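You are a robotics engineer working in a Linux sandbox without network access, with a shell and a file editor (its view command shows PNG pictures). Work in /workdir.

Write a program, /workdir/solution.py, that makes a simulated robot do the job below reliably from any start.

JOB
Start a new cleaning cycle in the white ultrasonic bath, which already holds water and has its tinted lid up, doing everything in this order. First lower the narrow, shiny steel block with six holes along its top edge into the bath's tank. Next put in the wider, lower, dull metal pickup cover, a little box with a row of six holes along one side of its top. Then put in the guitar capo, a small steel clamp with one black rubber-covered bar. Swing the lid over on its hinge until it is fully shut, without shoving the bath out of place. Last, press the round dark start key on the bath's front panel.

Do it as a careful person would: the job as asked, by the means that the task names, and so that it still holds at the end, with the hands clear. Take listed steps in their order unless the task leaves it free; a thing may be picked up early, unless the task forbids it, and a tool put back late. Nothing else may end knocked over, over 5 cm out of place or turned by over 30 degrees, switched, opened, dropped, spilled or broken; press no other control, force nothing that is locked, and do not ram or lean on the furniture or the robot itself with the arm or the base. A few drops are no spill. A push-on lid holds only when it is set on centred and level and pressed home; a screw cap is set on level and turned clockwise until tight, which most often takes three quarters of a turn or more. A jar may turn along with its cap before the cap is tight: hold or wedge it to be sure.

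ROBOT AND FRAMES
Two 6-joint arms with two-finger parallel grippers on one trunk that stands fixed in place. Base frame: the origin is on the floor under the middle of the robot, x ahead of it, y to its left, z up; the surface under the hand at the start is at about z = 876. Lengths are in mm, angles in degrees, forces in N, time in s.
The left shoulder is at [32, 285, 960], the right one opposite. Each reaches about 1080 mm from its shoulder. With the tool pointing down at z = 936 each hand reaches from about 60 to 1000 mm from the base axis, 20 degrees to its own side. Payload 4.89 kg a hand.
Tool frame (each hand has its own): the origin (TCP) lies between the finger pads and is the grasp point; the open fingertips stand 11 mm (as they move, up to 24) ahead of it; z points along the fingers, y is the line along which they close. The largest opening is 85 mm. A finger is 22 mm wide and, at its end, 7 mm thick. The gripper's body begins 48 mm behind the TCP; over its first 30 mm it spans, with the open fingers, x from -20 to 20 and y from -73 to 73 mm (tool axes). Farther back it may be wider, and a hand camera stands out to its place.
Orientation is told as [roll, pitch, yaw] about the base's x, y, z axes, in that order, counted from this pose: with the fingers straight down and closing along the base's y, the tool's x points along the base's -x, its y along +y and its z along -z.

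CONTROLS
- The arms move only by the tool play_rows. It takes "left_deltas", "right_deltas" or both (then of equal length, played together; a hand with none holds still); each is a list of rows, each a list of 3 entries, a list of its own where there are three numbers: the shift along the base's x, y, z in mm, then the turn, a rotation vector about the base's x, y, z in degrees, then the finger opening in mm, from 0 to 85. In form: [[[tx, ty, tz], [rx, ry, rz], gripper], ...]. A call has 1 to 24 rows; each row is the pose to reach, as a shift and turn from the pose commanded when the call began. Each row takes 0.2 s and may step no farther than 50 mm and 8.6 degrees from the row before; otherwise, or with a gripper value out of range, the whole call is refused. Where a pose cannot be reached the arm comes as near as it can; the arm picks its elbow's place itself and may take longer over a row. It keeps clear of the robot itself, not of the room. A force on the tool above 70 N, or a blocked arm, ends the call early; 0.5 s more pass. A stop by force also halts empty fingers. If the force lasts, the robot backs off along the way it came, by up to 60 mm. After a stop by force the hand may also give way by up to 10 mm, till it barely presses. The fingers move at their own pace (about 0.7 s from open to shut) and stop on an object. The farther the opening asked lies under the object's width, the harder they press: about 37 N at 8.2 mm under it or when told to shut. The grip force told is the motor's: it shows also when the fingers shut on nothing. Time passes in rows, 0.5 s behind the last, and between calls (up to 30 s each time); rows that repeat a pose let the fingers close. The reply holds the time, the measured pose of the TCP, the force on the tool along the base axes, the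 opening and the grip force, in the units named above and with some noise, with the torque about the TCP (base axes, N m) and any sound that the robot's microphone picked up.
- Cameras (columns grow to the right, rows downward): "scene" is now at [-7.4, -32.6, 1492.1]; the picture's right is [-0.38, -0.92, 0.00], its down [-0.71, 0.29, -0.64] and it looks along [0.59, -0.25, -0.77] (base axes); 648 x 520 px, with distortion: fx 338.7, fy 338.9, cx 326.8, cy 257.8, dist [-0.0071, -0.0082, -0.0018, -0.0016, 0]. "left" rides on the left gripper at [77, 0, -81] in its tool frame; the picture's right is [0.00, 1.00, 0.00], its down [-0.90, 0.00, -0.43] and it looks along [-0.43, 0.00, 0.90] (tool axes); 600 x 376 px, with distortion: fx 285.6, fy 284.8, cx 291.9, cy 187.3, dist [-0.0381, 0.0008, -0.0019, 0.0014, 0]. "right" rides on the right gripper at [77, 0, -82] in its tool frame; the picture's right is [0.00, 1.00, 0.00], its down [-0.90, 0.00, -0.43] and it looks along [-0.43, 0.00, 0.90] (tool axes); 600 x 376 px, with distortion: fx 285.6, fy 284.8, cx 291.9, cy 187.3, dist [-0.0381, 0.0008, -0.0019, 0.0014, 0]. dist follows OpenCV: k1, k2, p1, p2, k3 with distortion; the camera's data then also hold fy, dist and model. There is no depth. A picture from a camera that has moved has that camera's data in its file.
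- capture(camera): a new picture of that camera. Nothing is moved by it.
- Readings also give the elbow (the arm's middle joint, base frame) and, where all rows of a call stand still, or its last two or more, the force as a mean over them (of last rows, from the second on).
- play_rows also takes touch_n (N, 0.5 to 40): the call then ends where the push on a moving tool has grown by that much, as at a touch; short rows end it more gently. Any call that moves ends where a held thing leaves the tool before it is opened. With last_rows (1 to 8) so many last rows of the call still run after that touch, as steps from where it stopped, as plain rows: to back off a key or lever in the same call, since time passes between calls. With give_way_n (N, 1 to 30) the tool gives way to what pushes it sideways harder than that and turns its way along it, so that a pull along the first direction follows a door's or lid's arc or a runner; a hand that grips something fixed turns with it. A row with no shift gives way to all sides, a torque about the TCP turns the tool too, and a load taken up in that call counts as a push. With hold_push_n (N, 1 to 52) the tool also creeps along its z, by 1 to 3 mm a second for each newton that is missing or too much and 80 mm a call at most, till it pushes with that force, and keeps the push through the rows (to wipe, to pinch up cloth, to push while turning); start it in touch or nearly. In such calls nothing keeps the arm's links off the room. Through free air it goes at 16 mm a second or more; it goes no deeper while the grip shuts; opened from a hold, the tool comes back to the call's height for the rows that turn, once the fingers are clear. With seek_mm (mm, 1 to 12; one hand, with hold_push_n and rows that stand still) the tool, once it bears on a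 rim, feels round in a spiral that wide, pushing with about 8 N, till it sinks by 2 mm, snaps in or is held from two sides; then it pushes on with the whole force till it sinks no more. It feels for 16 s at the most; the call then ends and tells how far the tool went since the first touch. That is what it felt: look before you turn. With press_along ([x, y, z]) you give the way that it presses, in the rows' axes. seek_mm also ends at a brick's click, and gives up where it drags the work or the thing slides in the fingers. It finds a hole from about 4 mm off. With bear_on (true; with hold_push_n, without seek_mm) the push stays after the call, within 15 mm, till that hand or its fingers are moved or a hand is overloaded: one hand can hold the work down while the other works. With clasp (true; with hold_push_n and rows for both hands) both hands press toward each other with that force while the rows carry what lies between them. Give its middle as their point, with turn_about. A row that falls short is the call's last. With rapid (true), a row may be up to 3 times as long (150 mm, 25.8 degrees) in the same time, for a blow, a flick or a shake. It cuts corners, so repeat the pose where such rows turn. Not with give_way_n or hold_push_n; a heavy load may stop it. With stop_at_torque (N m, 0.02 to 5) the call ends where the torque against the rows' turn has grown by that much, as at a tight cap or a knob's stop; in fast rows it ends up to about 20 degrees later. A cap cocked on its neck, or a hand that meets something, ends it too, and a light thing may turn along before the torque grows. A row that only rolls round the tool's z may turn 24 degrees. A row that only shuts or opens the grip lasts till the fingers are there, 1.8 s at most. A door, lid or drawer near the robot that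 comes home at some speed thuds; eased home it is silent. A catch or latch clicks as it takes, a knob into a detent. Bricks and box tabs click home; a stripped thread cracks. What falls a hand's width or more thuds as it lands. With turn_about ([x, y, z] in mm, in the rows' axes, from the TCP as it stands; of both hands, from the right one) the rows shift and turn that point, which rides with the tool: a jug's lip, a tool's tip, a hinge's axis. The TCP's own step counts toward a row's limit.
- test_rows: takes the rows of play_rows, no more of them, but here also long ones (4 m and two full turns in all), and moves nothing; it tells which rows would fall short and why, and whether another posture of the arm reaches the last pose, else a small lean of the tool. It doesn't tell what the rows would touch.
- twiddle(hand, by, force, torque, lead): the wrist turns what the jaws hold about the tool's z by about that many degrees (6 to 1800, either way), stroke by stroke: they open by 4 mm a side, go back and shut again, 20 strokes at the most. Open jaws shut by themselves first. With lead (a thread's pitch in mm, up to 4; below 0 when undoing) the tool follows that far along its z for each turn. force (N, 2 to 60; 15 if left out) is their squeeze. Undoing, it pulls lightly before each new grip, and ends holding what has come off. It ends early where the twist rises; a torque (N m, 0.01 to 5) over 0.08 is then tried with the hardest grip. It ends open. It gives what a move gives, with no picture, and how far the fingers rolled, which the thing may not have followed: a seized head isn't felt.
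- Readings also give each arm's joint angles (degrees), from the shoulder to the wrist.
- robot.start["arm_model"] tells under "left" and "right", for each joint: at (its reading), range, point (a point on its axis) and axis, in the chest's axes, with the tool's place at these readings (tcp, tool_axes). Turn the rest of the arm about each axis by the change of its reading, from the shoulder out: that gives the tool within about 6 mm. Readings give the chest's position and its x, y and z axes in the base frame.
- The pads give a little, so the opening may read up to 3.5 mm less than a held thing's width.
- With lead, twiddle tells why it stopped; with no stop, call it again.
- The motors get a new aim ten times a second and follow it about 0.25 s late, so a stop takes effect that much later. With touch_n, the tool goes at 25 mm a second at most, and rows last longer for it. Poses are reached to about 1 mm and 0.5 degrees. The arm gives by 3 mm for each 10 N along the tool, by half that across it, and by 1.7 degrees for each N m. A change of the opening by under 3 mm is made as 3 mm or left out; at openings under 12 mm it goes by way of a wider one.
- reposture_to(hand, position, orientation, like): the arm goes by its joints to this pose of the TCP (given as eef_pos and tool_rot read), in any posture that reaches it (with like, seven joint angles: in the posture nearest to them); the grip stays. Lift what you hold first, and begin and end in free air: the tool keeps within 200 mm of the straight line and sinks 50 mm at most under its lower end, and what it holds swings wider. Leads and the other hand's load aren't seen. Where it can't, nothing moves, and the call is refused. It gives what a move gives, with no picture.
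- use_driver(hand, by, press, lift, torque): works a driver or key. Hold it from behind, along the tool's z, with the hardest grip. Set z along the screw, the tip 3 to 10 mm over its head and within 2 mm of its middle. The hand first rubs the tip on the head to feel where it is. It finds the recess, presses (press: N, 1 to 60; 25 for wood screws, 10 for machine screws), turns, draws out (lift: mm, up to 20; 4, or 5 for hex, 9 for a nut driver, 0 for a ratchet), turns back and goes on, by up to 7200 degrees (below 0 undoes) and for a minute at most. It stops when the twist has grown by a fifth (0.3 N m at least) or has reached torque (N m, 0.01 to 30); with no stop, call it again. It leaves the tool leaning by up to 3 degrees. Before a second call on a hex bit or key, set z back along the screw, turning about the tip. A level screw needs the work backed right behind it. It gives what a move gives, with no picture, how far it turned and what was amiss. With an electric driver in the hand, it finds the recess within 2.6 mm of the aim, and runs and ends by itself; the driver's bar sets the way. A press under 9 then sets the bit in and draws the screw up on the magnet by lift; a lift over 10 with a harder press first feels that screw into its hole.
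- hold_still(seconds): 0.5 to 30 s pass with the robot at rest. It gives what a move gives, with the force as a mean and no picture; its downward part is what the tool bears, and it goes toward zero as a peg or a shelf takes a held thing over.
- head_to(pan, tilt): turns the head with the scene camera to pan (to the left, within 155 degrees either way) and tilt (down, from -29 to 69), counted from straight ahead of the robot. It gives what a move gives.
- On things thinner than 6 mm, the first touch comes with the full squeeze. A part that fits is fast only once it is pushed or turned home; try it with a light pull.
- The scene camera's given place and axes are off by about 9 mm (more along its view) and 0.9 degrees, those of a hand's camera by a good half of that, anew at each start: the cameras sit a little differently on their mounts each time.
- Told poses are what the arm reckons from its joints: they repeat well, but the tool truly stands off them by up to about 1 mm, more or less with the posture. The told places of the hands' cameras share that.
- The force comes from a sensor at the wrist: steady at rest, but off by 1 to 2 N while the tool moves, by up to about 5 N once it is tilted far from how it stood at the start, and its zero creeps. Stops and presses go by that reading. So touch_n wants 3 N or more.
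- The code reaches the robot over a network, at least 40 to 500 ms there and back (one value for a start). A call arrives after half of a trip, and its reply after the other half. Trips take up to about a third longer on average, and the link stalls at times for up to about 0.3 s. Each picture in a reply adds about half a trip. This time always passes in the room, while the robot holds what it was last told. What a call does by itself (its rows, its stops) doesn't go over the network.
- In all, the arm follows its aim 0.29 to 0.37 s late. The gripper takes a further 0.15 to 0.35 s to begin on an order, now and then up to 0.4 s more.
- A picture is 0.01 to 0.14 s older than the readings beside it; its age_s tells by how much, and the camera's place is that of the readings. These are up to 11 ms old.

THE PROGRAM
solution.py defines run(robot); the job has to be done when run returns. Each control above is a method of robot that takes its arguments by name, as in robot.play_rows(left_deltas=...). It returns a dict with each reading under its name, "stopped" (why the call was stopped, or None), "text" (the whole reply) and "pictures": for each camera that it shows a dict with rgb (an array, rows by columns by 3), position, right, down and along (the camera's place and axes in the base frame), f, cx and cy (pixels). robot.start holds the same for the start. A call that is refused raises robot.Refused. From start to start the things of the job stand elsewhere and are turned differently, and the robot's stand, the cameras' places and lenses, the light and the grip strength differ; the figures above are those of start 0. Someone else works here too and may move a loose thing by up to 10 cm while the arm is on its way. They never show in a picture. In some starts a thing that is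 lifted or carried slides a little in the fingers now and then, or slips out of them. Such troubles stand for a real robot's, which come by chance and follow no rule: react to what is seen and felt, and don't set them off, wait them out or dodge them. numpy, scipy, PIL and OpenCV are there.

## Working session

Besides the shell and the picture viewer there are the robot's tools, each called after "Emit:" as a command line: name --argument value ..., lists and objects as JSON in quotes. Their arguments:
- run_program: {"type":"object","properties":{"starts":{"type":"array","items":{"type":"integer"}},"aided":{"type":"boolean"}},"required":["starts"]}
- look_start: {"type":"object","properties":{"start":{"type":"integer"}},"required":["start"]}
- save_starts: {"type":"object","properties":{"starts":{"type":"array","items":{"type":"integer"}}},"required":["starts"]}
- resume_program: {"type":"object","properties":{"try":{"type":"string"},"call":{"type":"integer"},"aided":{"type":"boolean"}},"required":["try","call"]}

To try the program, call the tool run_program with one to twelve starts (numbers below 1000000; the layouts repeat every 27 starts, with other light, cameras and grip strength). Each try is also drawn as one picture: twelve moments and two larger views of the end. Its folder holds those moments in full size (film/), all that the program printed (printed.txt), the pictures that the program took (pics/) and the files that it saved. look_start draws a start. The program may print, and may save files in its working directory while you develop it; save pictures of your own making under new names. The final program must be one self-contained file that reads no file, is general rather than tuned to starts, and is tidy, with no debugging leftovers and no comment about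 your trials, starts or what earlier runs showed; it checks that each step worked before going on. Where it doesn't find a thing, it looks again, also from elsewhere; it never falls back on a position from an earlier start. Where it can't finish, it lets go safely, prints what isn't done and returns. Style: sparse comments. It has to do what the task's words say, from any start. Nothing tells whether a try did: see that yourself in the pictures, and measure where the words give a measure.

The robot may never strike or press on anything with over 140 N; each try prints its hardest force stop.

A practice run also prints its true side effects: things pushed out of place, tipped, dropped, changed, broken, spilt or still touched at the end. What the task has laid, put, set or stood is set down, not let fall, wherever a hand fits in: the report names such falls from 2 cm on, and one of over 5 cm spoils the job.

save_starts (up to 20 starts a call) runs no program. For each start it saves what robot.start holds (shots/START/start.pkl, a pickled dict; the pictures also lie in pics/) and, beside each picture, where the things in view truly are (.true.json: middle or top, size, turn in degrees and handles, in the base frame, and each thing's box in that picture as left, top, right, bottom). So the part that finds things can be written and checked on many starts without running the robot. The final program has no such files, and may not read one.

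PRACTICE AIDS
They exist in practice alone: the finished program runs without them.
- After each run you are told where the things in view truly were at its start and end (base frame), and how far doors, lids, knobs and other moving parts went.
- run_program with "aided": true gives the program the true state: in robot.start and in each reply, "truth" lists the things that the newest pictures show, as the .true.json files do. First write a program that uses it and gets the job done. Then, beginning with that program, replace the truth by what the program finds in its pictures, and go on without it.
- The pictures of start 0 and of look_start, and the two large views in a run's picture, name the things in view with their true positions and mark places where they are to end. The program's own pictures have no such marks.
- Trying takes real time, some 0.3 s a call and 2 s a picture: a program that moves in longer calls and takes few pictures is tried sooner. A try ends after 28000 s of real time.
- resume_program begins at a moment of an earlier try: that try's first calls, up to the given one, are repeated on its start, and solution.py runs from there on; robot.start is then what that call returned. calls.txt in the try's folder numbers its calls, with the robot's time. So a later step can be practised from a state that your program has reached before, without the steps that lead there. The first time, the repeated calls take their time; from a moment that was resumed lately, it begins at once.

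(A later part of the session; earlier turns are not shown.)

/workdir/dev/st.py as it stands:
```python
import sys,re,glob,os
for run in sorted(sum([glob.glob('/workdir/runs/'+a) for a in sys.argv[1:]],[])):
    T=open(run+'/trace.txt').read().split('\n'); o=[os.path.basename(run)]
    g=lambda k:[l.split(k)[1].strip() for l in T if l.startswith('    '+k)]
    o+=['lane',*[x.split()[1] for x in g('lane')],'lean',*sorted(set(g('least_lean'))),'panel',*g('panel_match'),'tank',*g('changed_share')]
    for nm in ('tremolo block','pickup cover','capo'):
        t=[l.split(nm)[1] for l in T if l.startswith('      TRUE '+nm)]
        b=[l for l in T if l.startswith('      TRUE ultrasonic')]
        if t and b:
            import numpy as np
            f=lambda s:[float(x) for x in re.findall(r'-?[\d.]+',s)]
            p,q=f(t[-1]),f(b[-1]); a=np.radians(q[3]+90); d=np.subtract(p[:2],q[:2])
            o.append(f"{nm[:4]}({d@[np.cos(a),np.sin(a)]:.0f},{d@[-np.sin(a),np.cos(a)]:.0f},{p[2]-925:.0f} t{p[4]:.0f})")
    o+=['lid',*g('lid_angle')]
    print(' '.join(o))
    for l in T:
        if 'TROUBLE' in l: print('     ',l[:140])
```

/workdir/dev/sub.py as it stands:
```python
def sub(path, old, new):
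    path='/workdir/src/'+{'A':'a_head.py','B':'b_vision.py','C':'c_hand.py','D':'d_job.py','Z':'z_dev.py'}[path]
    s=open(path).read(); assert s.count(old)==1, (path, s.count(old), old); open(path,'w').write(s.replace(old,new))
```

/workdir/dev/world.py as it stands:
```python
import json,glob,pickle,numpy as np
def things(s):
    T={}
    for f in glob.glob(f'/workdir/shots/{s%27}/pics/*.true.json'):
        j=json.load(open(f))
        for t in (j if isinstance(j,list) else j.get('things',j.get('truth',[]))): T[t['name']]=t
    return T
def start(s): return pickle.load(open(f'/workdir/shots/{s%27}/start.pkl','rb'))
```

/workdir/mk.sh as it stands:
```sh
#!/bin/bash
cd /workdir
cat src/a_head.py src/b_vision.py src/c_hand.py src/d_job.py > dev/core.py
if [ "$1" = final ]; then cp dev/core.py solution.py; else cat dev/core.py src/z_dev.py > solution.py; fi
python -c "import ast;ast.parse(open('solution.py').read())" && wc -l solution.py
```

Emit:
run_program --starts '[532,513,514,516,517,518,519,520,521,522,523,525]' --aided true

```text
start 532: the program ran to its end; ended at 392 s after 252 calls; force stops 0; side effects: none; picture: runs/031_start532/film.png
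truly, at the start (base frame, mm): tremolo block middle [335.0, 20.0, 894.0], turned 82.0 degrees; ultrasonic bath middle [910.0, -10.0, 929.0], turned -90.0 degrees; pickup cover middle [338.0, -111.0, 885.0], turned 168.0 degrees; capo middle [624.0, -943.0, 885.0], turned -90.0 degrees; bath lid middle [962.0, -10.0, 1052.0], turned to 75.0 degrees (shut 0.0, open 100.0); start key middle [842.0, -60.0, 902.0], slid to -0.0 (shut 0.0, open 2.0); press lever middle [734.0, 268.0, 1142.0], turned to -0.0 degrees (shut 0.0, open 110.0); press ram middle [670.0, 300.0, 1012.0], slid to 0.0 (shut 0.0, open 24.0); oiling tin middle [540.0, 100.0, 882.0], turned -90.0 degrees; fourth tuning key middle [527.0, -30.0, 886.0], turned to -0.0 degrees (shut 0.0, open 360.0); fret middle [680.0, 150.0, 900.0], slid to 0.0 (shut 0.0, open 2.0); fifth tuning key middle [527.0, -66.0, 886.0], turned to -0.0 degrees (shut 0.0, open 360.0); fretting test block middle [680.0, 150.0, 888.0], turned -90.0 degrees; third tuning key middle [633.0, -30.0, 886.0], turned to 0.0 degrees (shut 0.0, open 360.0); sixth tuning key middle [527.0, -102.0, 886.0], turned to -0.0 degrees (shut 0.0, open 360.0); second tuning key middle [633.0, -66.0, 886.0], turned to 0.0 degrees (shut 0.0, open 360.0)
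truly, at the end (base frame, mm): ultrasonic bath middle [910.0, -10.0, 929.0], turned -90.0 degrees; capo middle [916.0, -3.0, 948.0], turned -172.0 degrees; bath lid middle [908.0, -10.0, 986.0], turned to -0.0 degrees (shut 0.0, open 100.0); start key middle [842.0, -60.0, 902.0], slid to -0.0 (shut 0.0, open 2.0); felt rubbing block middle [520.0, -710.0, 891.0], turned -10.0 degrees
truly, parts that move: bath lid turns from 0 (shut) to 100 (open) degrees: 75 at the start, -0 to 75 on the way, -0 at the end; start key slides from 0 (shut) to 2 (open) mm: -0 at the start, -0 to 1.5 on the way, -0 at the end; press lever turns from 0 (shut) to 110 (open) degrees: -0 at the start, -0 to -0 on the way, -0 at the end; press ram slides from 0 (shut) to 24 (open) mm: 0 at the start, 0 to 0 on the way, 0 at the end; fourth tuning key turns from 0 (shut) to 360 (open) degrees: -0 at the start, -0 to -0 on the way, -0 at the end; fret slides from 0 (shut) to 2 (open) mm: 0 at the start, 0 to 0 on the way, 0 at the end; fifth tuning key turns from 0 (shut) to 360 (open) degrees: -0 at the start, -0 to -0 on the way, -0 at the end; third tuning key turns from 0 (shut) to 360 (open) degrees: 0 at the start, 0 to 0 on the way, 0 at the end
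Trouble: the steel block slipped out of the fingers.
Done.

start 513: the program ran to its end; ended at 334 s after 205 calls; force stops 0; side effects: none; picture: runs/031_start513/film.png
truly, at the start (base frame, mm): tremolo block middle [361.0, 127.0, 894.0], turned -58.0 degrees; ultrasonic bath middle [960.0, 90.0, 929.0], turned -90.0 degrees; pickup cover middle [513.0, -59.0, 885.0], turned -120.0 degrees; capo middle [472.0, -778.0, 885.0], turned 54.0 degrees; bath lid middle [1012.0, 90.0, 1052.0], turned to 75.0 degrees (shut 0.0, open 100.0); start key middle [892.0, 40.0, 902.0], slid to -0.0 (shut 0.0, open 2.0)
truly, at the end (base frame, mm): tremolo block middle [964.0, 141.0, 943.0], turned -1.0 degrees; ultrasonic bath middle [960.0, 90.0, 929.0], turned -90.0 degrees; bath lid middle [958.0, 90.0, 986.0], turned to -0.0 degrees (shut 0.0, open 100.0); start key middle [892.0, 40.0, 902.0], slid to -0.0 (shut 0.0, open 2.0); felt rubbing block middle [570.0, -610.0, 891.0], turned -10.0 degrees
truly, parts that move: bath lid turns from 0 (shut) to 100 (open) degrees: 75 at the start, -0 to 75 on the way, -0 at the end; start key slides from 0 (shut) to 2 (open) mm: -0 at the start, -0 to 1.5 on the way, -0 at the end; capo jaw turns from 10 (shut) to -8 (open) degrees: -0 at the start, -0 to -0 on the way, -0 at the end; fourth tuning key turns from 0 (shut) to 360 (open) degrees: -0 at the start, -0 to -0 on the way, -0 at the end; fifth tuning key turns from 0 (shut) to 360 (open) degrees: -0 at the start, -0 to -0 on the way, -0 at the end; sixth tuning key turns from 0 (shut) to 360 (open) degrees: -0 at the start, -0 to -0 on the way, -0 at the end; third tuning key turns from 0 (shut) to 360 (open) degrees: 0 at the start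, 0 to 0 on the way, 0 at the end; second tuning key turns from 0 (shut) to 360 (open) degrees: 0 at the start, 0 to 0 on the way, 0 at the end
Done.

start 514: the program ran to its end; ended at 336 s after 195 calls; force stops 0; side effects: none; picture: runs/031_start514/film.png
truly, at the start (base frame, mm): tremolo block middle [451.0, 295.0, 894.0], turned 23.0 degrees; ultrasonic bath middle [910.0, 190.0, 929.0], turned -90.0 degrees; pickup cover middle [417.0, 80.0, 885.0], turned 39.0 degrees; capo middle [596.0, -909.0, 885.0], turned -76.0 degrees; bath lid middle [962.0, 190.0, 1052.0], turned to 75.0 degrees (shut 0.0, open 100.0); start key middle [842.0, 140.0, 902.0], slid to -0.0 (shut 0.0, open 2.0); guitar neck middle [580.0, -107.0, 891.0], turned 90.0 degrees; sixth tuning key middle [527.0, 98.0, 886.0], turned to -0.0 degrees (shut 0.0, open 360.0); press lever middle [734.0, 468.0, 1142.0], turned to -0.0 degrees (shut 0.0, open 110.0); fifth tuning key middle [527.0, 134.0, 886.0], turned to -0.0 degrees (shut 0.0, open 360.0); fourth tuning key middle [527.0, 170.0, 886.0], turned to -0.0 degrees (shut 0.0, open 360.0); oiling tin middle [540.0, 300.0, 882.0], turned -90.0 degrees
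truly, at the end (base frame, mm): tremolo block middle [916.0, 240.0, 943.0], turned 0.0 degrees; ultrasonic bath middle [910.0, 190.0, 929.0], turned -90.0 degrees; bath lid middle [908.0, 190.0, 986.0], turned to -0.0 degrees (shut 0.0, open 100.0); start key middle [842.0, 140.0, 902.0], slid to -0.0 (shut 0.0, open 2.0); press ram middle [670.0, 500.0, 1012.0], slid to 0.0 (shut 0.0, open 24.0); felt rubbing block middle [520.0, -510.0, 891.0], turned -10.0 degrees; press lever middle [734.0, 468.0, 1142.0], turned to -0.0 degrees (shut 0.0, open 110.0)
truly, parts that move: bath lid turns from 0 (shut) to 100 (open) degrees: 75 at the start, -0 to 75 on the way, -0 at the end; start key slides from 0 (shut) to 2 (open) mm: -0 at the start, -0 to 1.5 on the way, -0 at the end; sixth tuning key turns from 0 (shut) to 360 (open) degrees: -0 at the start, -0 to -0 on the way, -0 at the end; press lever turns from 0 (shut) to 110 (open) degrees: -0 at the start, -0 to -0 on the way, -0 at the end; fifth tuning key turns from 0 (shut) to 360 (open) degrees: -0 at the start, -0 to -0 on the way, -0 at the end; fourth tuning key turns from 0 (shut) to 360 (open) degrees: -0 at the start, -0 to -0 on the way, -0 at the end; first tuning key turns from 0 (shut) to 360 (open) degrees: 0 at the start, 0 to 0 on the way, 0 at the end; second tuning key turns from 0 (shut) to 360 (open) degrees: 0 at the start, 0 to 0 on the way, 0 at the end
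Done.

start 516: the program ran to its end; ended at 356 s after 200 calls; force stops 0; side effects: none; picture: runs/031_start516/film.png
truly, at the start (base frame, mm): tremolo block middle [331.0, -140.0, 894.0], turned 40.0 degrees; ultrasonic bath middle [910.0, 90.0, 929.0], turned -90.0 degrees; pickup cover middle [308.0, -28.0, 885.0], turned 48.0 degrees; capo middle [624.0, -843.0, 885.0], turned -90.0 degrees; bath lid middle [962.0, 90.0, 1052.0], turned to 75.0 degrees (shut 0.0, open 100.0); start key middle [842.0, 40.0, 902.0], slid to -0.0 (shut 0.0, open 2.0); guitar neck middle [580.0, -207.0, 891.0], turned 90.0 degrees; fourth tuning key middle [527.0, 70.0, 886.0], turned to -0.0 degrees (shut 0.0, open 360.0); solder spool middle [703.0, -278.0, 890.0], turned -130.0 degrees; fifth tuning key middle [527.0, 34.0, 886.0], turned to -0.0 degrees (shut 0.0, open 360.0); jack soldering jig middle [700.0, -170.0, 891.0], turned -80.0 degrees; sixth tuning key middle [527.0, -2.0, 886.0], turned to -0.0 degrees (shut 0.0, open 360.0); oiling tin middle [540.0, 200.0, 882.0], turned -90.0 degrees; soldering iron middle [805.0, -370.0, 918.0], turned 0.0 degrees
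truly, at the end (base frame, mm): tremolo block middle [914.0, 141.0, 943.0], turned 1.0 degrees; ultrasonic bath middle [911.0, 90.0, 929.0], turned -90.0 degrees; bath lid middle [909.0, 90.0, 986.0], turned to -0.0 degrees (shut 0.0, open 100.0); start key middle [843.0, 40.0, 902.0], slid to -0.0 (shut 0.0, open 2.0); felt rubbing block middle [520.0, -610.0, 891.0], turned -10.0 degrees; press ram middle [670.0, 400.0, 1012.0], slid to 0.0 (shut 0.0, open 24.0); press lever middle [734.0, 368.0, 1142.0], turned to -0.0 degrees (shut 0.0, open 110.0)
truly, parts that move: bath lid turns from 0 (shut) to 100 (open) degrees: 75 at the start, -0 to 75 on the way, -0 at the end; start key slides from 0 (shut) to 2 (open) mm: -0 at the start, -0 to 1.5 on the way, -0 at the end; fourth tuning key turns from 0 (shut) to 360 (open) degrees: -0 at the start, -0 to -0 on the way, -0 at the end; fifth tuning key turns from 0 (shut) to 360 (open) degrees: -0 at the start, -0 to -0 on the way, -0 at the end; sixth tuning key turns from 0 (shut) to 360 (open) degrees: -0 at the start, -0 to -0 on the way, -0 at the end; third tuning key turns from 0 (shut) to 360 (open) degrees: 0 at the start, 0 to 0 on the way, 0 at the end; second tuning key turns from 0 (shut) to 360 (open) degrees: 0 at the start, 0 to 0 on the way, 0 at the end; first tuning key turns from 0 (shut) to 360 (open) degrees: 0 at the start, 0 to 0 on the way, 0 at the end
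Done.

start 517: the program ran to its end; ended at 348 s after 198 calls; force stops 0; side effects: none; picture: runs/031_start517/film.png
truly, at the start (base frame, mm): tremolo block middle [361.0, -147.0, 894.0], turned 11.0 degrees; ultrasonic bath middle [910.0, 140.0, 929.0], turned -90.0 degrees; pickup cover middle [449.0, 237.0, 885.0], turned 58.0 degrees; capo middle [617.0, -660.0, 885.0], turned 91.0 degrees; bath lid middle [962.0, 140.0, 1052.0], turned to 75.0 degrees (shut 0.0, open 100.0); start key middle [842.0, 90.0, 902.0], slid to -0.0 (shut 0.0, open 2.0); guitar neck middle [580.0, -157.0, 891.0], turned 90.0 degrees; sixth tuning key middle [527.0, 48.0, 886.0], turned to -0.0 degrees (shut 0.0, open 360.0); fourth tuning key middle [527.0, 120.0, 886.0], turned to -0.0 degrees (shut 0.0, open 360.0); fifth tuning key middle [527.0, 84.0, 886.0], turned to -0.0 degrees (shut 0.0, open 360.0)
truly, at the end (base frame, mm): tremolo block middle [916.0, 190.0, 943.0], turned 0.0 degrees; ultrasonic bath middle [911.0, 140.0, 929.0], turned -90.0 degrees; bath lid middle [909.0, 140.0, 986.0], turned to -0.0 degrees (shut 0.0, open 100.0); start key middle [843.0, 89.0, 902.0], slid to -0.0 (shut 0.0, open 2.0); felt rubbing block middle [520.0, -560.0, 891.0], turned -10.0 degrees; press ram middle [670.0, 450.0, 1012.0], slid to 0.0 (shut 0.0, open 24.0); press lever middle [734.0, 418.0, 1142.0], turned to -0.0 degrees (shut 0.0, open 110.0)
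truly, parts that move: bath lid turns from 0 (shut) to 100 (open) degrees: 75 at the start, -0 to 75 on the way, -0 at the end; start key slides from 0 (shut) to 2 (open) mm: -0 at the start, -0 to 1.5 on the way, -0 at the end; sixth tuning key turns from 0 (shut) to 360 (open) degrees: -0 at the start, -0 to -0 on the way, -0 at the end; fourth tuning key turns from 0 (shut) to 360 (open) degrees: -0 at the start, -0 to -0 on the way, -0 at the end; fifth tuning key turns from 0 (shut) to 360 (open) degrees: -0 at the start, -0 to -0 on the way, -0 at the end; second tuning key turns from 0 (shut) to 360 (open) degrees: 0 at the start, 0 to 0 on the way, 0 at the end; third tuning key turns from 0 (shut) to 360 (open) degrees: 0 at the start, 0 to 0 on the way, 0 at the end; first tuning key turns from 0 (shut) to 360 (open) degrees: 0 at the start, 0 to 0 on the way, 0 at the end
Done.

start 518: the program ran to its end; ended at 349 s after 200 calls; force stops 0; side effects: none; picture: runs/031_start518/film.png
truly, at the start (base frame, mm): tremolo block middle [359.0, 9.0, 894.0], turned -122.0 degrees; ultrasonic bath middle [910.0, 90.0, 929.0], turned -90.0 degrees; pickup cover middle [263.0, -49.0, 885.0], turned -108.0 degrees; capo middle [480.0, -726.0, 885.0], turned -120.0 degrees; bath lid middle [962.0, 90.0, 1052.0], turned to 75.0 degrees (shut 0.0, open 100.0); start key middle [842.0, 40.0, 902.0], slid to -0.0 (shut 0.0, open 2.0); fourth tuning key middle [527.0, 70.0, 886.0], turned to -0.0 degrees (shut 0.0, open 360.0); oiling tin middle [540.0, 200.0, 882.0], turned -90.0 degrees; fifth tuning key middle [527.0, 34.0, 886.0], turned to -0.0 degrees (shut 0.0, open 360.0); sixth tuning key middle [527.0, -2.0, 886.0], turned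 to -0.0 degrees (shut 0.0, open 360.0)
truly, at the end (base frame, mm): tremolo block middle [916.0, 142.0, 943.0], turned 179.0 degrees; ultrasonic bath middle [910.0, 90.0, 929.0], turned -90.0 degrees; bath lid middle [908.0, 90.0, 986.0], turned to -0.0 degrees (shut 0.0, open 100.0); start key middle [842.0, 40.0, 902.0], slid to -0.0 (shut 0.0, open 2.0); felt rubbing block middle [520.0, -610.0, 891.0], turned -10.0 degrees; press ram middle [670.0, 400.0, 1012.0], slid to 0.0 (shut 0.0, open 24.0); press lever middle [734.0, 368.0, 1142.0], turned to -0.0 degrees (shut 0.0, open 110.0)
truly, parts that move: bath lid turns from 0 (shut) to 100 (open) degrees: 75 at the start, -0 to 75 on the way, -0 at the end; start key slides from 0 (shut) to 2 (open) mm: -0 at the start, -0 to 1.5 on the way, -0 at the end; fourth tuning key turns from 0 (shut) to 360 (open) degrees: -0 at the start, -0 to -0 on the way, -0 at the end; fifth tuning key turns from 0 (shut) to 360 (open) degrees: -0 at the start, -0 to -0 on the way, -0 at the end; sixth tuning key turns from 0 (shut) to 360 (open) degrees: -0 at the start, -0 to -0 on the way, -0 at the end; capo jaw turns from 10 (shut) to -8 (open) degrees: -0 at the start, -0 to -0 on the way, -0 at the end; third tuning key turns from 0 (shut) to 360 (open) degrees: 0 at the start, 0 to 0 on the way, 0 at the end; second tuning key turns from 0 (shut) to 360 (open) degrees: 0 at the start, 0 to 0 on the way, 0 at the end
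Done.

start 519: the program ran to its end; ended at 361 s after 219 calls; force stops 0; side effects: none; picture: runs/031_start519/film.png
truly, at the start (base frame, mm): tremolo block middle [439.0, -76.0, 894.0], turned -125.0 degrees; ultrasonic bath middle [960.0, 90.0, 929.0], turned -90.0 degrees; pickup cover middle [428.0, 289.0, 885.0], turned 21.0 degrees; capo middle [674.0, -843.0, 885.0], turned -90.0 degrees; bath lid middle [1012.0, 90.0, 1052.0], turned to 75.0 degrees (shut 0.0, open 100.0); start key middle [892.0, 40.0, 902.0], slid to -0.0 (shut 0.0, open 2.0); press lever middle [784.0, 368.0, 1142.0], turned to -0.0 degrees (shut 0.0, open 110.0); oiling tin middle [590.0, 200.0, 882.0], turned -90.0 degrees; guitar neck middle [630.0, -207.0, 891.0], turned 90.0 degrees; fourth tuning key middle [577.0, 70.0, 886.0], turned to -0.0 degrees (shut 0.0, open 360.0); press ram middle [720.0, 400.0, 1012.0], slid to 0.0 (shut 0.0, open 24.0); fifth tuning key middle [577.0, 34.0, 886.0], turned to -0.0 degrees (shut 0.0, open 360.0); sixth tuning key middle [577.0, -2.0, 886.0], turned to -0.0 degrees (shut 0.0, open 360.0)
truly, at the end (base frame, mm): tremolo block middle [965.0, 142.0, 943.0], turned 180.0 degrees; ultrasonic bath middle [961.0, 89.0, 929.0], turned -90.0 degrees; bath lid middle [959.0, 89.0, 986.0], turned to -0.0 degrees (shut 0.0, open 100.0); start key middle [893.0, 39.0, 902.0], slid to -0.0 (shut 0.0, open 2.0); felt rubbing block middle [570.0, -610.0, 891.0], turned -10.0 degrees
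truly, parts that move: bath lid turns from 0 (shut) to 100 (open) degrees: 75 at the start, -0 to 75 on the way, -0 at the end; start key slides from 0 (shut) to 2 (open) mm: -0 at the start, -0 to 1.5 on the way, -0 at the end; press lever turns from 0 (shut) to 110 (open) degrees: -0 at the start, -0 to -0 on the way, -0 at the end; fourth tuning key turns from 0 (shut) to 360 (open) degrees: -0 at the start, -0 to -0 on the way, -0 at the end; press ram slides from 0 (shut) to 24 (open) mm: 0 at the start, 0 to 0 on the way, 0 at the end; fifth tuning key turns from 0 (shut) to 360 (open) degrees: -0 at the start, -0 to -0 on the way, -0 at the end; sixth tuning key turns from 0 (shut) to 360 (open) degrees: -0 at the start, -0 to -0 on the way, -0 at the end; third tuning key turns from 0 (shut) to 360 (open) degrees: 0 at the start, 0 to 0 on the way, 0 at the end
Done.

start 520: the program ran to its end; ended at 379 s after 231 calls; force stops 0; side effects: none; picture: runs/031_start520/film.png
truly, at the start (base frame, mm): tremolo block middle [361.0, 82.0, 894.0], turned 86.0 degrees; ultrasonic bath middle [954.0, 353.0, 929.0], turned -84.0 degrees; pickup cover middle [278.0, 336.0, 885.0], turned -125.0 degrees; capo middle [419.0, -472.0, 885.0], turned -172.0 degrees; bath lid middle [1006.0, 358.0, 1052.0], turned to 74.8 degrees (shut 0.0, open 100.0); start key middle [892.0, 296.0, 902.0], slid to -0.0 (shut 0.0, open 2.0); guitar neck middle [580.0, 93.0, 891.0], turned 90.0 degrees; sixth tuning key middle [527.0, 298.0, 886.0], turned to -0.0 degrees (shut 0.0, open 360.0); fifth tuning key middle [527.0, 334.0, 886.0], turned to -0.0 degrees (shut 0.0, open 360.0)
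truly, at the end (base frame, mm): tremolo block middle [956.0, 404.0, 943.0], turned 6.0 degrees; ultrasonic bath middle [954.0, 353.0, 929.0], turned -84.0 degrees; bath lid middle [952.0, 353.0, 986.0], turned to -0.0 degrees (shut 0.0, open 100.0); start key middle [892.0, 296.0, 902.0], slid to -0.0 (shut 0.0, open 2.0); press lever middle [734.0, 668.0, 1142.0], turned to -0.0 degrees (shut 0.0, open 110.0); oiling tin middle [540.0, 500.0, 882.0], turned -90.0 degrees; guitar body middle [373.0, -764.0, 907.0], turned -90.0 degrees; press ram middle [670.0, 700.0, 1012.0], slid to 0.0 (shut 0.0, open 24.0); black wire middle [457.0, -817.0, 929.0]; brown wire middle [452.0, -835.0, 933.0]; earbud middle [600.0, -605.0, 886.0], turned -90.0 degrees; truss rod wrench middle [613.0, -496.0, 885.0], turned 177.0 degrees; vape pen middle [661.0, -520.0, 931.0], turned -85.0 degrees; fourth tuning key middle [527.0, 370.0, 886.0], turned to -0.0 degrees (shut 0.0, open 360.0); guitar pick middle [604.0, -627.0, 880.0], turned -90.0 degrees
truly, parts that move: bath lid turns from 0 (shut) to 100 (open) degrees: 74.8 at the start, -0 to 74.8 on the way, -0 at the end; start key slides from 0 (shut) to 2 (open) mm: -0 at the start, -0 to 1.5 on the way, -0 at the end; sixth tuning key turns from 0 (shut) to 360 (open) degrees: -0 at the start, -0 to -0 on the way, -0 at the end; fifth tuning key turns from 0 (shut) to 360 (open) degrees: -0 at the start, -0 to -0 on the way, -0 at the end; capo jaw turns from 10 (shut) to -8 (open) degrees: -0 at the start, -0 to -0 on the way, -0 at the end; first tuning key turns from 0 (shut) to 360 (open) degrees: 0 at the start, 0 to 0 on the way, 0 at the end; fourth tuning key turns from 0 (shut) to 360 (open) degrees: -0 at the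 start, -0 to -0 on the way, -0 at the end; second tuning key turns from 0 (shut) to 360 (open) degrees: 0 at the start, 0 to 0 on the way, 0 at the end
Done.

start 521: the program ran to its end; ended at 357 s after 196 calls; force stops 0; side effects: none; picture: runs/031_start521/film.png
truly, at the start (base frame, mm): tremolo block middle [447.0, 230.0, 894.0], turned 5.0 degrees; ultrasonic bath middle [969.0, 373.0, 929.0], turned -85.0 degrees; pickup cover middle [451.0, 161.0, 885.0], turned 1.0 degrees; capo middle [453.0, -485.0, 885.0], turned 21.0 degrees; bath lid middle [1021.0, 377.0, 1052.0], turned to 74.8 degrees (shut 0.0, open 100.0); start key middle [905.0, 318.0, 902.0], slid to -0.0 (shut 0.0, open 2.0); fifth tuning key middle [527.0, 334.0, 886.0], turned to -0.0 degrees (shut 0.0, open 360.0); sixth tuning key middle [527.0, 298.0, 886.0], turned to -0.0 degrees (shut 0.0, open 360.0); fourth tuning key middle [527.0, 370.0, 886.0], turned to -0.0 degrees (shut 0.0, open 360.0); second tuning key middle [633.0, 334.0, 886.0], turned to 0.0 degrees (shut 0.0, open 360.0); first tuning key middle [633.0, 298.0, 886.0], turned to 0.0 degrees (shut 0.0, open 360.0); third tuning key middle [633.0, 370.0, 886.0], turned to 0.0 degrees (shut 0.0, open 360.0); oiling tin middle [540.0, 500.0, 882.0], turned -90.0 degrees; guitar neck middle [580.0, 93.0, 891.0], turned 90.0 degrees
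truly, at the end (base frame, mm): tremolo block middle [970.0, 425.0, 943.0], turned 4.0 degrees; ultrasonic bath middle [969.0, 373.0, 929.0], turned -85.0 degrees; bath lid middle [967.0, 373.0, 986.0], turned to -0.0 degrees (shut 0.0, open 100.0); start key middle [905.0, 318.0, 902.0], slid to -0.0 (shut 0.0, open 2.0); press lever middle [734.0, 668.0, 1142.0], turned to -0.0 degrees (shut 0.0, open 110.0); oiling tin middle [540.0, 500.0, 882.0], turned -90.0 degrees; guitar body middle [373.0, -764.0, 907.0], turned -90.0 degrees; press ram middle [670.0, 700.0, 1012.0], slid to 0.0 (shut 0.0, open 24.0); black wire middle [457.0, -817.0, 929.0]; brown wire middle [452.0, -835.0, 933.0]; earbud middle [600.0, -605.0, 886.0], turned -90.0 degrees; truss rod wrench middle [613.0, -496.0, 885.0], turned 177.0 degrees; fourth tuning key middle [527.0, 370.0, 886.0], turned to -0.0 degrees (shut 0.0, open 360.0); vape pen middle [661.0, -520.0, 931.0], turned -85.0 degrees; guitar pick middle [604.0, -627.0, 880.0], turned -90.0 degrees
truly, parts that move: bath lid turns from 0 (shut) to 100 (open) degrees: 74.8 at the start, -0 to 74.8 on the way, -0 at the end; start key slides from 0 (shut) to 2 (open) mm: -0 at the start, -0 to 1.5 on the way, -0 at the end; fifth tuning key turns from 0 (shut) to 360 (open) degrees: -0 at the start, -0 to -0 on the way, -0 at the end; sixth tuning key turns from 0 (shut) to 360 (open) degrees: -0 at the start, -0 to -0 on the way, -0 at the end; fourth tuning key turns from 0 (shut) to 360 (open) degrees: -0 at the start, -0 to -0 on the way, -0 at the end; second tuning key turns from 0 (shut) to 360 (open) degrees: 0 at the start, 0 to 0 on the way, 0 at the end; first tuning key turns from 0 (shut) to 360 (open) degrees: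 0 at the start, 0 to 0 on the way, 0 at the end; third tuning key turns from 0 (shut) to 360 (open) degrees: 0 at the start, 0 to 0 on the way, 0 at the end
Done.

start 522: the program ran to its end; ended at 374 s after 200 calls; force stops 0; side effects: none; picture: runs/031_start522/film.png
truly, at the start (base frame, mm): tremolo block middle [335.0, 191.0, 894.0], turned -166.0 degrees; ultrasonic bath middle [910.0, 140.0, 929.0], turned -90.0 degrees; pickup cover middle [447.0, -60.0, 885.0], turned -92.0 degrees; capo middle [462.0, -706.0, 885.0], turned 58.0 degrees; bath lid middle [962.0, 140.0, 1052.0], turned to 75.0 degrees (shut 0.0, open 100.0); start key middle [842.0, 90.0, 902.0], slid to -0.0 (shut 0.0, open 2.0); guitar neck middle [580.0, -157.0, 891.0], turned 90.0 degrees
truly, at the end (base frame, mm): tremolo block middle [915.0, 189.0, 943.0], turned 179.0 degrees; ultrasonic bath middle [910.0, 140.0, 929.0], turned -90.0 degrees; bath lid middle [908.0, 140.0, 986.0], turned to -0.0 degrees (shut 0.0, open 100.0); start key middle [842.0, 90.0, 902.0], slid to -0.0 (shut 0.0, open 2.0); felt rubbing block middle [520.0, -560.0, 891.0], turned -10.0 degrees; press ram middle [670.0, 450.0, 1012.0], slid to 0.0 (shut 0.0, open 24.0); press lever middle [734.0, 418.0, 1142.0], turned to -0.0 degrees (shut 0.0, open 110.0)
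truly, parts that move: bath lid turns from 0 (shut) to 100 (open) degrees: 75 at the start, -0 to 75 on the way, -0 at the end; start key slides from 0 (shut) to 2 (open) mm: -0 at the start, -0 to 1.5 on the way, -0 at the end; capo jaw turns from 10 (shut) to -8 (open) degrees: -0 at the start, -0 to -0 on the way, 0 at the end; fifth tuning key turns from 0 (shut) to 360 (open) degrees: -0 at the start, -0 to -0 on the way, -0 at the end; fourth tuning key turns from 0 (shut) to 360 (open) degrees: -0 at the start, -0 to -0 on the way, -0 at the end; sixth tuning key turns from 0 (shut) to 360 (open) degrees: -0 at the start, -0 to -0 on the way, -0 at the end; second tuning key turns from 0 (shut) to 360 (open) degrees: 0 at the start, 0 to 0 on the way, 0 at the end; third tuning key turns from 0 (shut) to 360 (open) degrees: 0 at the start, 0 to 0 on the way, 0 at the end
Done.

start 523: the program ran to its end; ended at 322 s after 200 calls; force stops 0; side effects: none; picture: runs/031_start523/film.png
truly, at the start (base frame, mm): tremolo block middle [355.0, 12.0, 894.0], turned -123.0 degrees; ultrasonic bath middle [910.0, 90.0, 929.0], turned -90.0 degrees; pickup cover middle [419.0, 223.0, 885.0], turned -66.0 degrees; capo middle [624.0, -843.0, 885.0], turned -90.0 degrees; bath lid middle [962.0, 90.0, 1052.0], turned to 75.0 degrees (shut 0.0, open 100.0); start key middle [842.0, 40.0, 902.0], slid to -0.0 (shut 0.0, open 2.0); guitar neck middle [580.0, -207.0, 891.0], turned 90.0 degrees; solder spool middle [704.0, -278.0, 890.0], turned -130.0 degrees; jack soldering jig middle [700.0, -170.0, 891.0], turned -80.0 degrees; fourth tuning key middle [527.0, 70.0, 886.0], turned to -0.0 degrees (shut 0.0, open 360.0); sixth tuning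 key middle [527.0, -2.0, 886.0], turned to -0.0 degrees (shut 0.0, open 360.0); fifth tuning key middle [527.0, 34.0, 886.0], turned to -0.0 degrees (shut 0.0, open 360.0); control plate middle [660.0, -50.0, 877.0], turned -86.0 degrees; soldering iron middle [805.0, -370.0, 918.0], turned 0.0 degrees; oiling tin middle [540.0, 200.0, 882.0], turned -90.0 degrees; first tuning key middle [633.0, -2.0, 886.0], turned to 0.0 degrees (shut 0.0, open 360.0)
truly, at the end (base frame, mm): tremolo block middle [914.0, 142.0, 943.0], turned -179.0 degrees; ultrasonic bath middle [911.0, 90.0, 929.0], turned -90.0 degrees; bath lid middle [909.0, 90.0, 986.0], turned to -0.0 degrees (shut 0.0, open 100.0); start key middle [843.0, 40.0, 902.0], slid to -0.0 (shut 0.0, open 2.0); felt rubbing block middle [520.0, -610.0, 891.0], turned -10.0 degrees; press ram middle [670.0, 400.0, 1012.0], slid to 0.0 (shut 0.0, open 24.0); press lever middle [734.0, 368.0, 1142.0], turned to -0.0 degrees (shut 0.0, open 110.0)
truly, parts that move: bath lid turns from 0 (shut) to 100 (open) degrees: 75 at the start, -0 to 75 on the way, -0 at the end; start key slides from 0 (shut) to 2 (open) mm: -0 at the start, -0 to 1.5 on the way, -0 at the end; fourth tuning key turns from 0 (shut) to 360 (open) degrees: -0 at the start, -0 to -0 on the way, -0 at the end; sixth tuning key turns from 0 (shut) to 360 (open) degrees: -0 at the start, -0 to -0 on the way, -0 at the end; fifth tuning key turns from 0 (shut) to 360 (open) degrees: -0 at the start, -0 to -0 on the way, -0 at the end; first tuning key turns from 0 (shut) to 360 (open) degrees: 0 at the start, 0 to 0 on the way, 0 at the end; third tuning key turns from 0 (shut) to 360 (open) degrees: 0 at the start, 0 to 0 on the way, 0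 at the end; second tuning key turns from 0 (shut) to 360 (open) degrees: 0 at the start, 0 to 0 on the way, 0 at the end
Done.

start 525: the program ran to its end; ended at 386 s after 205 calls; force stops 0; side effects: none; picture: runs/031_start525/film.png
truly, at the start (base frame, mm): tremolo block middle [287.0, -61.0, 894.0], turned -102.0 degrees; ultrasonic bath middle [960.0, 140.0, 929.0], turned -90.0 degrees; pickup cover middle [375.0, 272.0, 885.0], turned -37.0 degrees; capo middle [672.0, -677.0, 885.0], turned 91.0 degrees; bath lid middle [1012.0, 140.0, 1052.0], turned to 75.0 degrees (shut 0.0, open 100.0); start key middle [892.0, 90.0, 902.0], slid to -0.0 (shut 0.0, open 2.0); fourth tuning key middle [577.0, 120.0, 886.0], turned to -0.0 degrees (shut 0.0, open 360.0); oiling tin middle [590.0, 250.0, 882.0], turned -90.0 degrees; fifth tuning key middle [577.0, 84.0, 886.0], turned to -0.0 degrees (shut 0.0, open 360.0); sixth tuning key middle [577.0, 48.0, 886.0], turned to -0.0 degrees (shut 0.0, open 360.0); guitar neck middle [630.0, -157.0, 891.0], turned 90.0 degrees; press lever middle [784.0, 418.0, 1142.0], turned to -0.0 degrees (shut 0.0, open 110.0); press ram middle [720.0, 450.0, 1012.0], slid to 0.0 (shut 0.0, open 24.0); third tuning key middle [683.0, 120.0, 886.0], turned to 0.0 degrees (shut 0.0, open 360.0)
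truly, at the end (base frame, mm): tremolo block middle [966.0, 190.0, 943.0], turned 180.0 degrees; ultrasonic bath middle [961.0, 140.0, 929.0], turned -90.0 degrees; bath lid middle [959.0, 140.0, 986.0], turned to -0.0 degrees (shut 0.0, open 100.0); start key middle [893.0, 90.0, 902.0], slid to -0.0 (shut 0.0, open 2.0); felt rubbing block middle [570.0, -560.0, 891.0], turned -10.0 degrees; press ram middle [720.0, 450.0, 1012.0], slid to 0.0 (shut 0.0, open 24.0)
truly, parts that move: bath lid turns from 0 (shut) to 100 (open) degrees: 75 at the start, -0 to 75 on the way, -0 at the end; start key slides from 0 (shut) to 2 (open) mm: -0 at the start, -0 to 1.5 on the way, -0 at the end; fourth tuning key turns from 0 (shut) to 360 (open) degrees: -0 at the start, -0 to -0 on the way, -0 at the end; fifth tuning key turns from 0 (shut) to 360 (open) degrees: -0 at the start, -0 to -0 on the way, -0 at the end; sixth tuning key turns from 0 (shut) to 360 (open) degrees: -0 at the start, -0 to -0 on the way, -0 at the end; press lever turns from 0 (shut) to 110 (open) degrees: -0 at the start, -0 to -0 on the way, -0 at the end; press ram slides from 0 (shut) to 24 (open) mm: 0 at the start, 0 to 0 on the way, 0 at the end; third tuning key turns from 0 (shut) to 360 (open) degrees: 0 at the start, 0 to 0 on the way, 0 at the end
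Done.
```

```bash
cd /workdir; grep ODD runs/031*/trace.txt | cut -c1-250 | head; grep -E 'make_room|TRUE trem' runs/031_start532/trace.txt | cut -c1-150 | tail -16; cd dev; python clear.py '031*' | cut -c1-130; python st.py '031*' | sed 's/panel.*tank//' | cut -c1-200
```

```text
      TRUE tremolo block [916.0, 2.0, 936.0] 0.0 90
      TRUE tremolo block [917.0, 2.0, 932.0] 0.0 90
#95 125.7 make_room<load l [910.5, 0.8, 978.4] [0.0, -24.9, -0.4] F [0.0, -1.0, -0.7] w 41.5 0.0 
#96 127.7 make_room<load l [910.5, 0.9, 978.4] [0.0, -24.9, -0.4] F [0.2, -1.0, -0.7] w 0.0 18.7 
#97 131.0 make_room<load l [915.4, -36.9, 956.3] [0.0, -24.9, -0.4] F [-0.1, -1.2, -0.3] w 0.0 18.9 
#98 132.0 make_room<load l [916.1, -37.1, 956.4] [-0.2, -25.4, 0.2] F [-0.9, -0.8, -0.9] w 0.0 18.9 
#99 134.8 make_room<load l [915.8, -0.7, 957.0] [-0.1, -25.0, -0.4] F [0.2, -0.7, -0.4] w 0.0 19.1 stopped in row 11 (left hand): the force on the too
      TRUE tremolo block [916.0, 32.0, 932.0] -5.0 90
#100 136.1 make_room<load l [916.0, 3.3, 956.7] [-0.1, -24.9, 0.2] F [0.3, -1.5, -0.7] w 0.0 18.2 stopped in row 2 (left hand): the force on the tool 
      TRUE tremolo block [915.0, 35.0, 932.0] -10.0 90
#101 137.4 make_room<load l [915.6, 3.7, 956.3] [-0.1, -24.9, -0.4] F [-0.4, -2.4, -0.2] w 0.0 18.9 stopped in row 1 (left hand): the force on the too
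      TRUE tremolo block [915.0, 36.0, 932.0] -11.0 90
#102 138.6 make_room<load l [916.4, -2.1, 962.5] [-0.1, -24.9, -0.4] F [-0.3, -0.9, -1.0] w 0.0 18.5 
#129 181.2 make_room<load l [910.3, -25.0, 978.2] [0.3, -25.1, -0.1] F [-0.1, -0.9, -0.7] w 43.2 0.0 
#130 183.2 make_room<load l [910.3, -25.0, 978.4] [0.3, -25.1, -0.1] F [-0.2, -1.0, -0.6] w 0.0 20.3 
#131 186.4 make_room<load l [915.8, 12.5, 966.5] [-0.2, -24.9, -0.4] F [-0.2, -1.0, 0.8] w 0.0 19.8 stopped in row 13 (left hand): the force on the to
[ 930.  128. 1055.] (np.float64(-0.9386194947671598), 'w1') (np.float64(1.3479519931678894), 'w1')
031_start513 0 jug/lower:12fing#52 lever/lower:22w1#52 lever/load:23w1#53 lever/lower~:41w1#49 lever/overview~:43w1#54
031_start514 1 jug/lower:11fing#50 jug/load~:25fing#52 lever/lower:31w1#50 lever/load~:32w1#52 lever/load:34w1#52
031_start516 3 jug/lower:11fing#50 lever/lower:20w1#48 lever/load:22w1#52 lever/load~:22w1#52 jug/load~:24fing#52 lever/lower~:37w
031_start517 4 jug/lower:12fing#50 jug/load~:25fing#52 lever/lower:26w1#50 lever/load~:26w1#52 lever/load:27w1#52
031_start518 5 jug/lower:11fing#51 lever/lower:21w1#48 lever/load:21w1#52 lever/lower~:38w1#48 lever/overview~:41w1#53
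031_start519 6 jug/lower:9fing#51 lever/lower:20w1#50 lever/load~:21w1#53 lever/load:22w1#53 jug/load~:22fing#53 lever/lower~:41w1
031_start520 7 
031_start521 8 
031_start522 9 jug/lower:11fing#50 jug/load~:24fing#52 lever/lower:25w1#49 lever/load~:26w1#52 lever/load:27w1#52
031_start523 10 jug/lower:13fing#50 lever/lower:19w1#48 lever/load:21w1#52 lever/lower~:35w1#48 lever/overview~:39w1#53
031_start525 12 jug/lower:10fing#50 jug/load~:24fing#52 lever/lower:25w1#50 lever/load~:25w1#52 lever/load:26w1#52
031_start532 19 lever/make_room:40fore#131 lever/load:41w1#132 lever/load~:42fore#132
031_start513 lane 54.15 lean 25 54  0.16 0.19 0.28 trem(4,51,18 t0) pick(2,-48,9 t0) capo(3,1,5 t0) lid (0.58 73.5) (0.77 -0.5)
031_start514 lane 49.39 lean 23 45  0.15 0.18 0.2 trem(6,50,18 t0) pick(3,-48,9 t0) capo(7,10,5 t0) lid (0.71 74.5) (0.77 0.0)
031_start516 lane 49.34 lean 23 45  0.15 0.16 0.21 trem(3,51,18 t0) pick(1,-48,9 t0) capo(4,10,5 t0) lid (0.65 73.5) (0.73 0.0)
031_start517 lane 48.56 lean 23 45  0.16 0.17 0.17 trem(5,50,18 t0) pick(2,-48,9 t0) capo(3,1,5 t0) lid (0.74 74.5) (0.83 0.0)
031_start518 lane 48.53 lean 23 45  0.16 0.12 0.31 trem(6,52,18 t0) pick(1,-48,9 t0) capo(4,9,5 t0) lid (0.71 74.5) (0.74 0.5)
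031_start519 lane 48.68 lean 25 54  0.14 0.16 0.3 trem(4,53,18 t0) pick(2,-47,9 t0) capo(5,11,5 t0) lid (0.7 73.5) (0.77 0.0)
031_start520 lane 152.19 lean 23 45  0.16 0.15 0.28 trem(7,51,18 t0) pick(1,-47,9 t0) capo(3,11,5 t0) lid (0.71 74.0) (0.82 0.0)
031_start521 lane 106.48 lean 23 45  0.16 0.16 0.28 trem(6,52,18 t0) pick(1,-48,9 t0) capo(3,3,5 t0) lid (0.73 74.0) (0.8 0.0)
031_start522 lane 48.5 lean 23 45  0.17 0.11 0.15 trem(5,49,18 t0) pick(2,-48,9 t0) capo(3,1,5 t0) lid (0.74 74.0) (0.85 0.0)
031_start523 lane 54.2 lean 23 45  0.17 0.15 0.28 trem(3,52,18 t0) pick(0,-47,9 t0) capo(5,10,5 t0) lid (0.7 74.0) (0.85 -0.5)
031_start525 lane 51.35 lean 23 48  0.17 0.14 0.17 trem(5,50,18 t0) pick(-1,-47,9 t0) capo(3,2,5 t0) lid (0.66 73.5) (0.8 0.0)
031_start532 lane 48.17 lean 25 57  0.17 0.18 0.29 trem(5,46,7 t90) pick(6,-13,9 t0) capo(6,7,23 t9) lid (0.71 74.5) (0.73 0.0)
      !!! TROUBLE the steel block slipped out of the fingers
```

```bash
cd /workdir/dev && python - <<'E'
from sub import sub
sub('C','''        stopped = self.reading["stopped"] or ""
''','''        if "leant on" in self.reading["text"]:
            print(f"Warning: the {self.side} arm leant on something.")
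        stopped = self.reading["stopped"] or ""
''')
E
cd .. && ./mk.sh final && awk 'length>120' solution.py; diff dev/solution_027.py solution.py; grep -n 'open(\|pickle\|truth' solution.py; cp solution.py dev/solution_032.py
```

```text
1163 solution.py
679a680,681
>         if "leant on" in self.reading["text"]:
>             print(f"Warning: the {self.side} arm leant on something.")
1039c1041,1043
<             hand.feel(heel_at(19, height), speed=20, touch=5 if name == BLOCK else 3.5)
---
>             for touch in (5, 5, 5) if name == BLOCK else (3.5,):
>                 if not hand.feel(heel_at(19, height), speed=20, touch=touch):
>                     break
1061c1065,1066
<     def shut_lid(self):
---
>     def swing_lid(self, angle):
>         """Draws the lid over by its right half, which keeps the wrist away from the bench's left end."""
1063c1068,1079
<             return self.bath.pose(HINGE + turn([0, angle, 0]) @ [-radius, 58, 0] - heel(0, lean), lean)
---
>             point = HINGE + turn([0, angle, 0]) @ [-radius, -62, 0]
>             return self.bath.pose(point - about_z(yaw) @ heel(0, lean), lean, yaw)
> 
>         hand, yaw = self.main, -12
>         lean = self.least_lean(range(45, 76, 3), lambda lean: [
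>             heel_at(angle - 10, 170, lean), heel_at(angle + 17, 160, lean), heel_at(angle + 19, 120, lean)])
>         hand.grip(0)
>         hand.move(heel_at(angle - 10, 165, lean), heel_at(angle + 14, 152, lean), heel_at(angle + 16, 120, lean),
>                   speed=100)
>         hand.move(*[heel_at(step, 118, lean) for step in np.linspace(angle + 6, 10, 9)], speed=40)
>         hand.feel(heel_at(-2, 118, lean), speed=6, touch=3)
>         hand.move(shifted(hand.pose, 35 * UP), speed=60)
1064a1081
>     def shut_lid(self):
1067,1075c1084,1086
<             angle = lid_angle(view, self.bath, np.arange(40, 104, 0.5))[1]
<             lean = self.least_lean(range(45, 72, 3), lambda lean: [
<                 heel_at(angle - 10, 170, lean), heel_at(angle + 17, 160, lean), heel_at(angle + 19, 120, lean)])
<             hand.grip(0)
<             hand.move(heel_at(angle - 10, 165, lean), heel_at(angle + 14, 152, lean), heel_at(angle + 16, 120, lean),
<                       speed=100)
<             hand.move(*[heel_at(step, 118, lean) for step in np.linspace(angle + 6, 10, 9)], speed=40)
<             hand.feel(heel_at(-2, 118, lean), speed=6, touch=3)
<             hand.move(shifted(hand.pose, 30 * UP), speed=60)
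---
>             match, angle = lid_angle(view, self.bath, np.arange(40, 104, 0.5))
>             if match > 0.2:
>                 self.swing_lid(angle)
```

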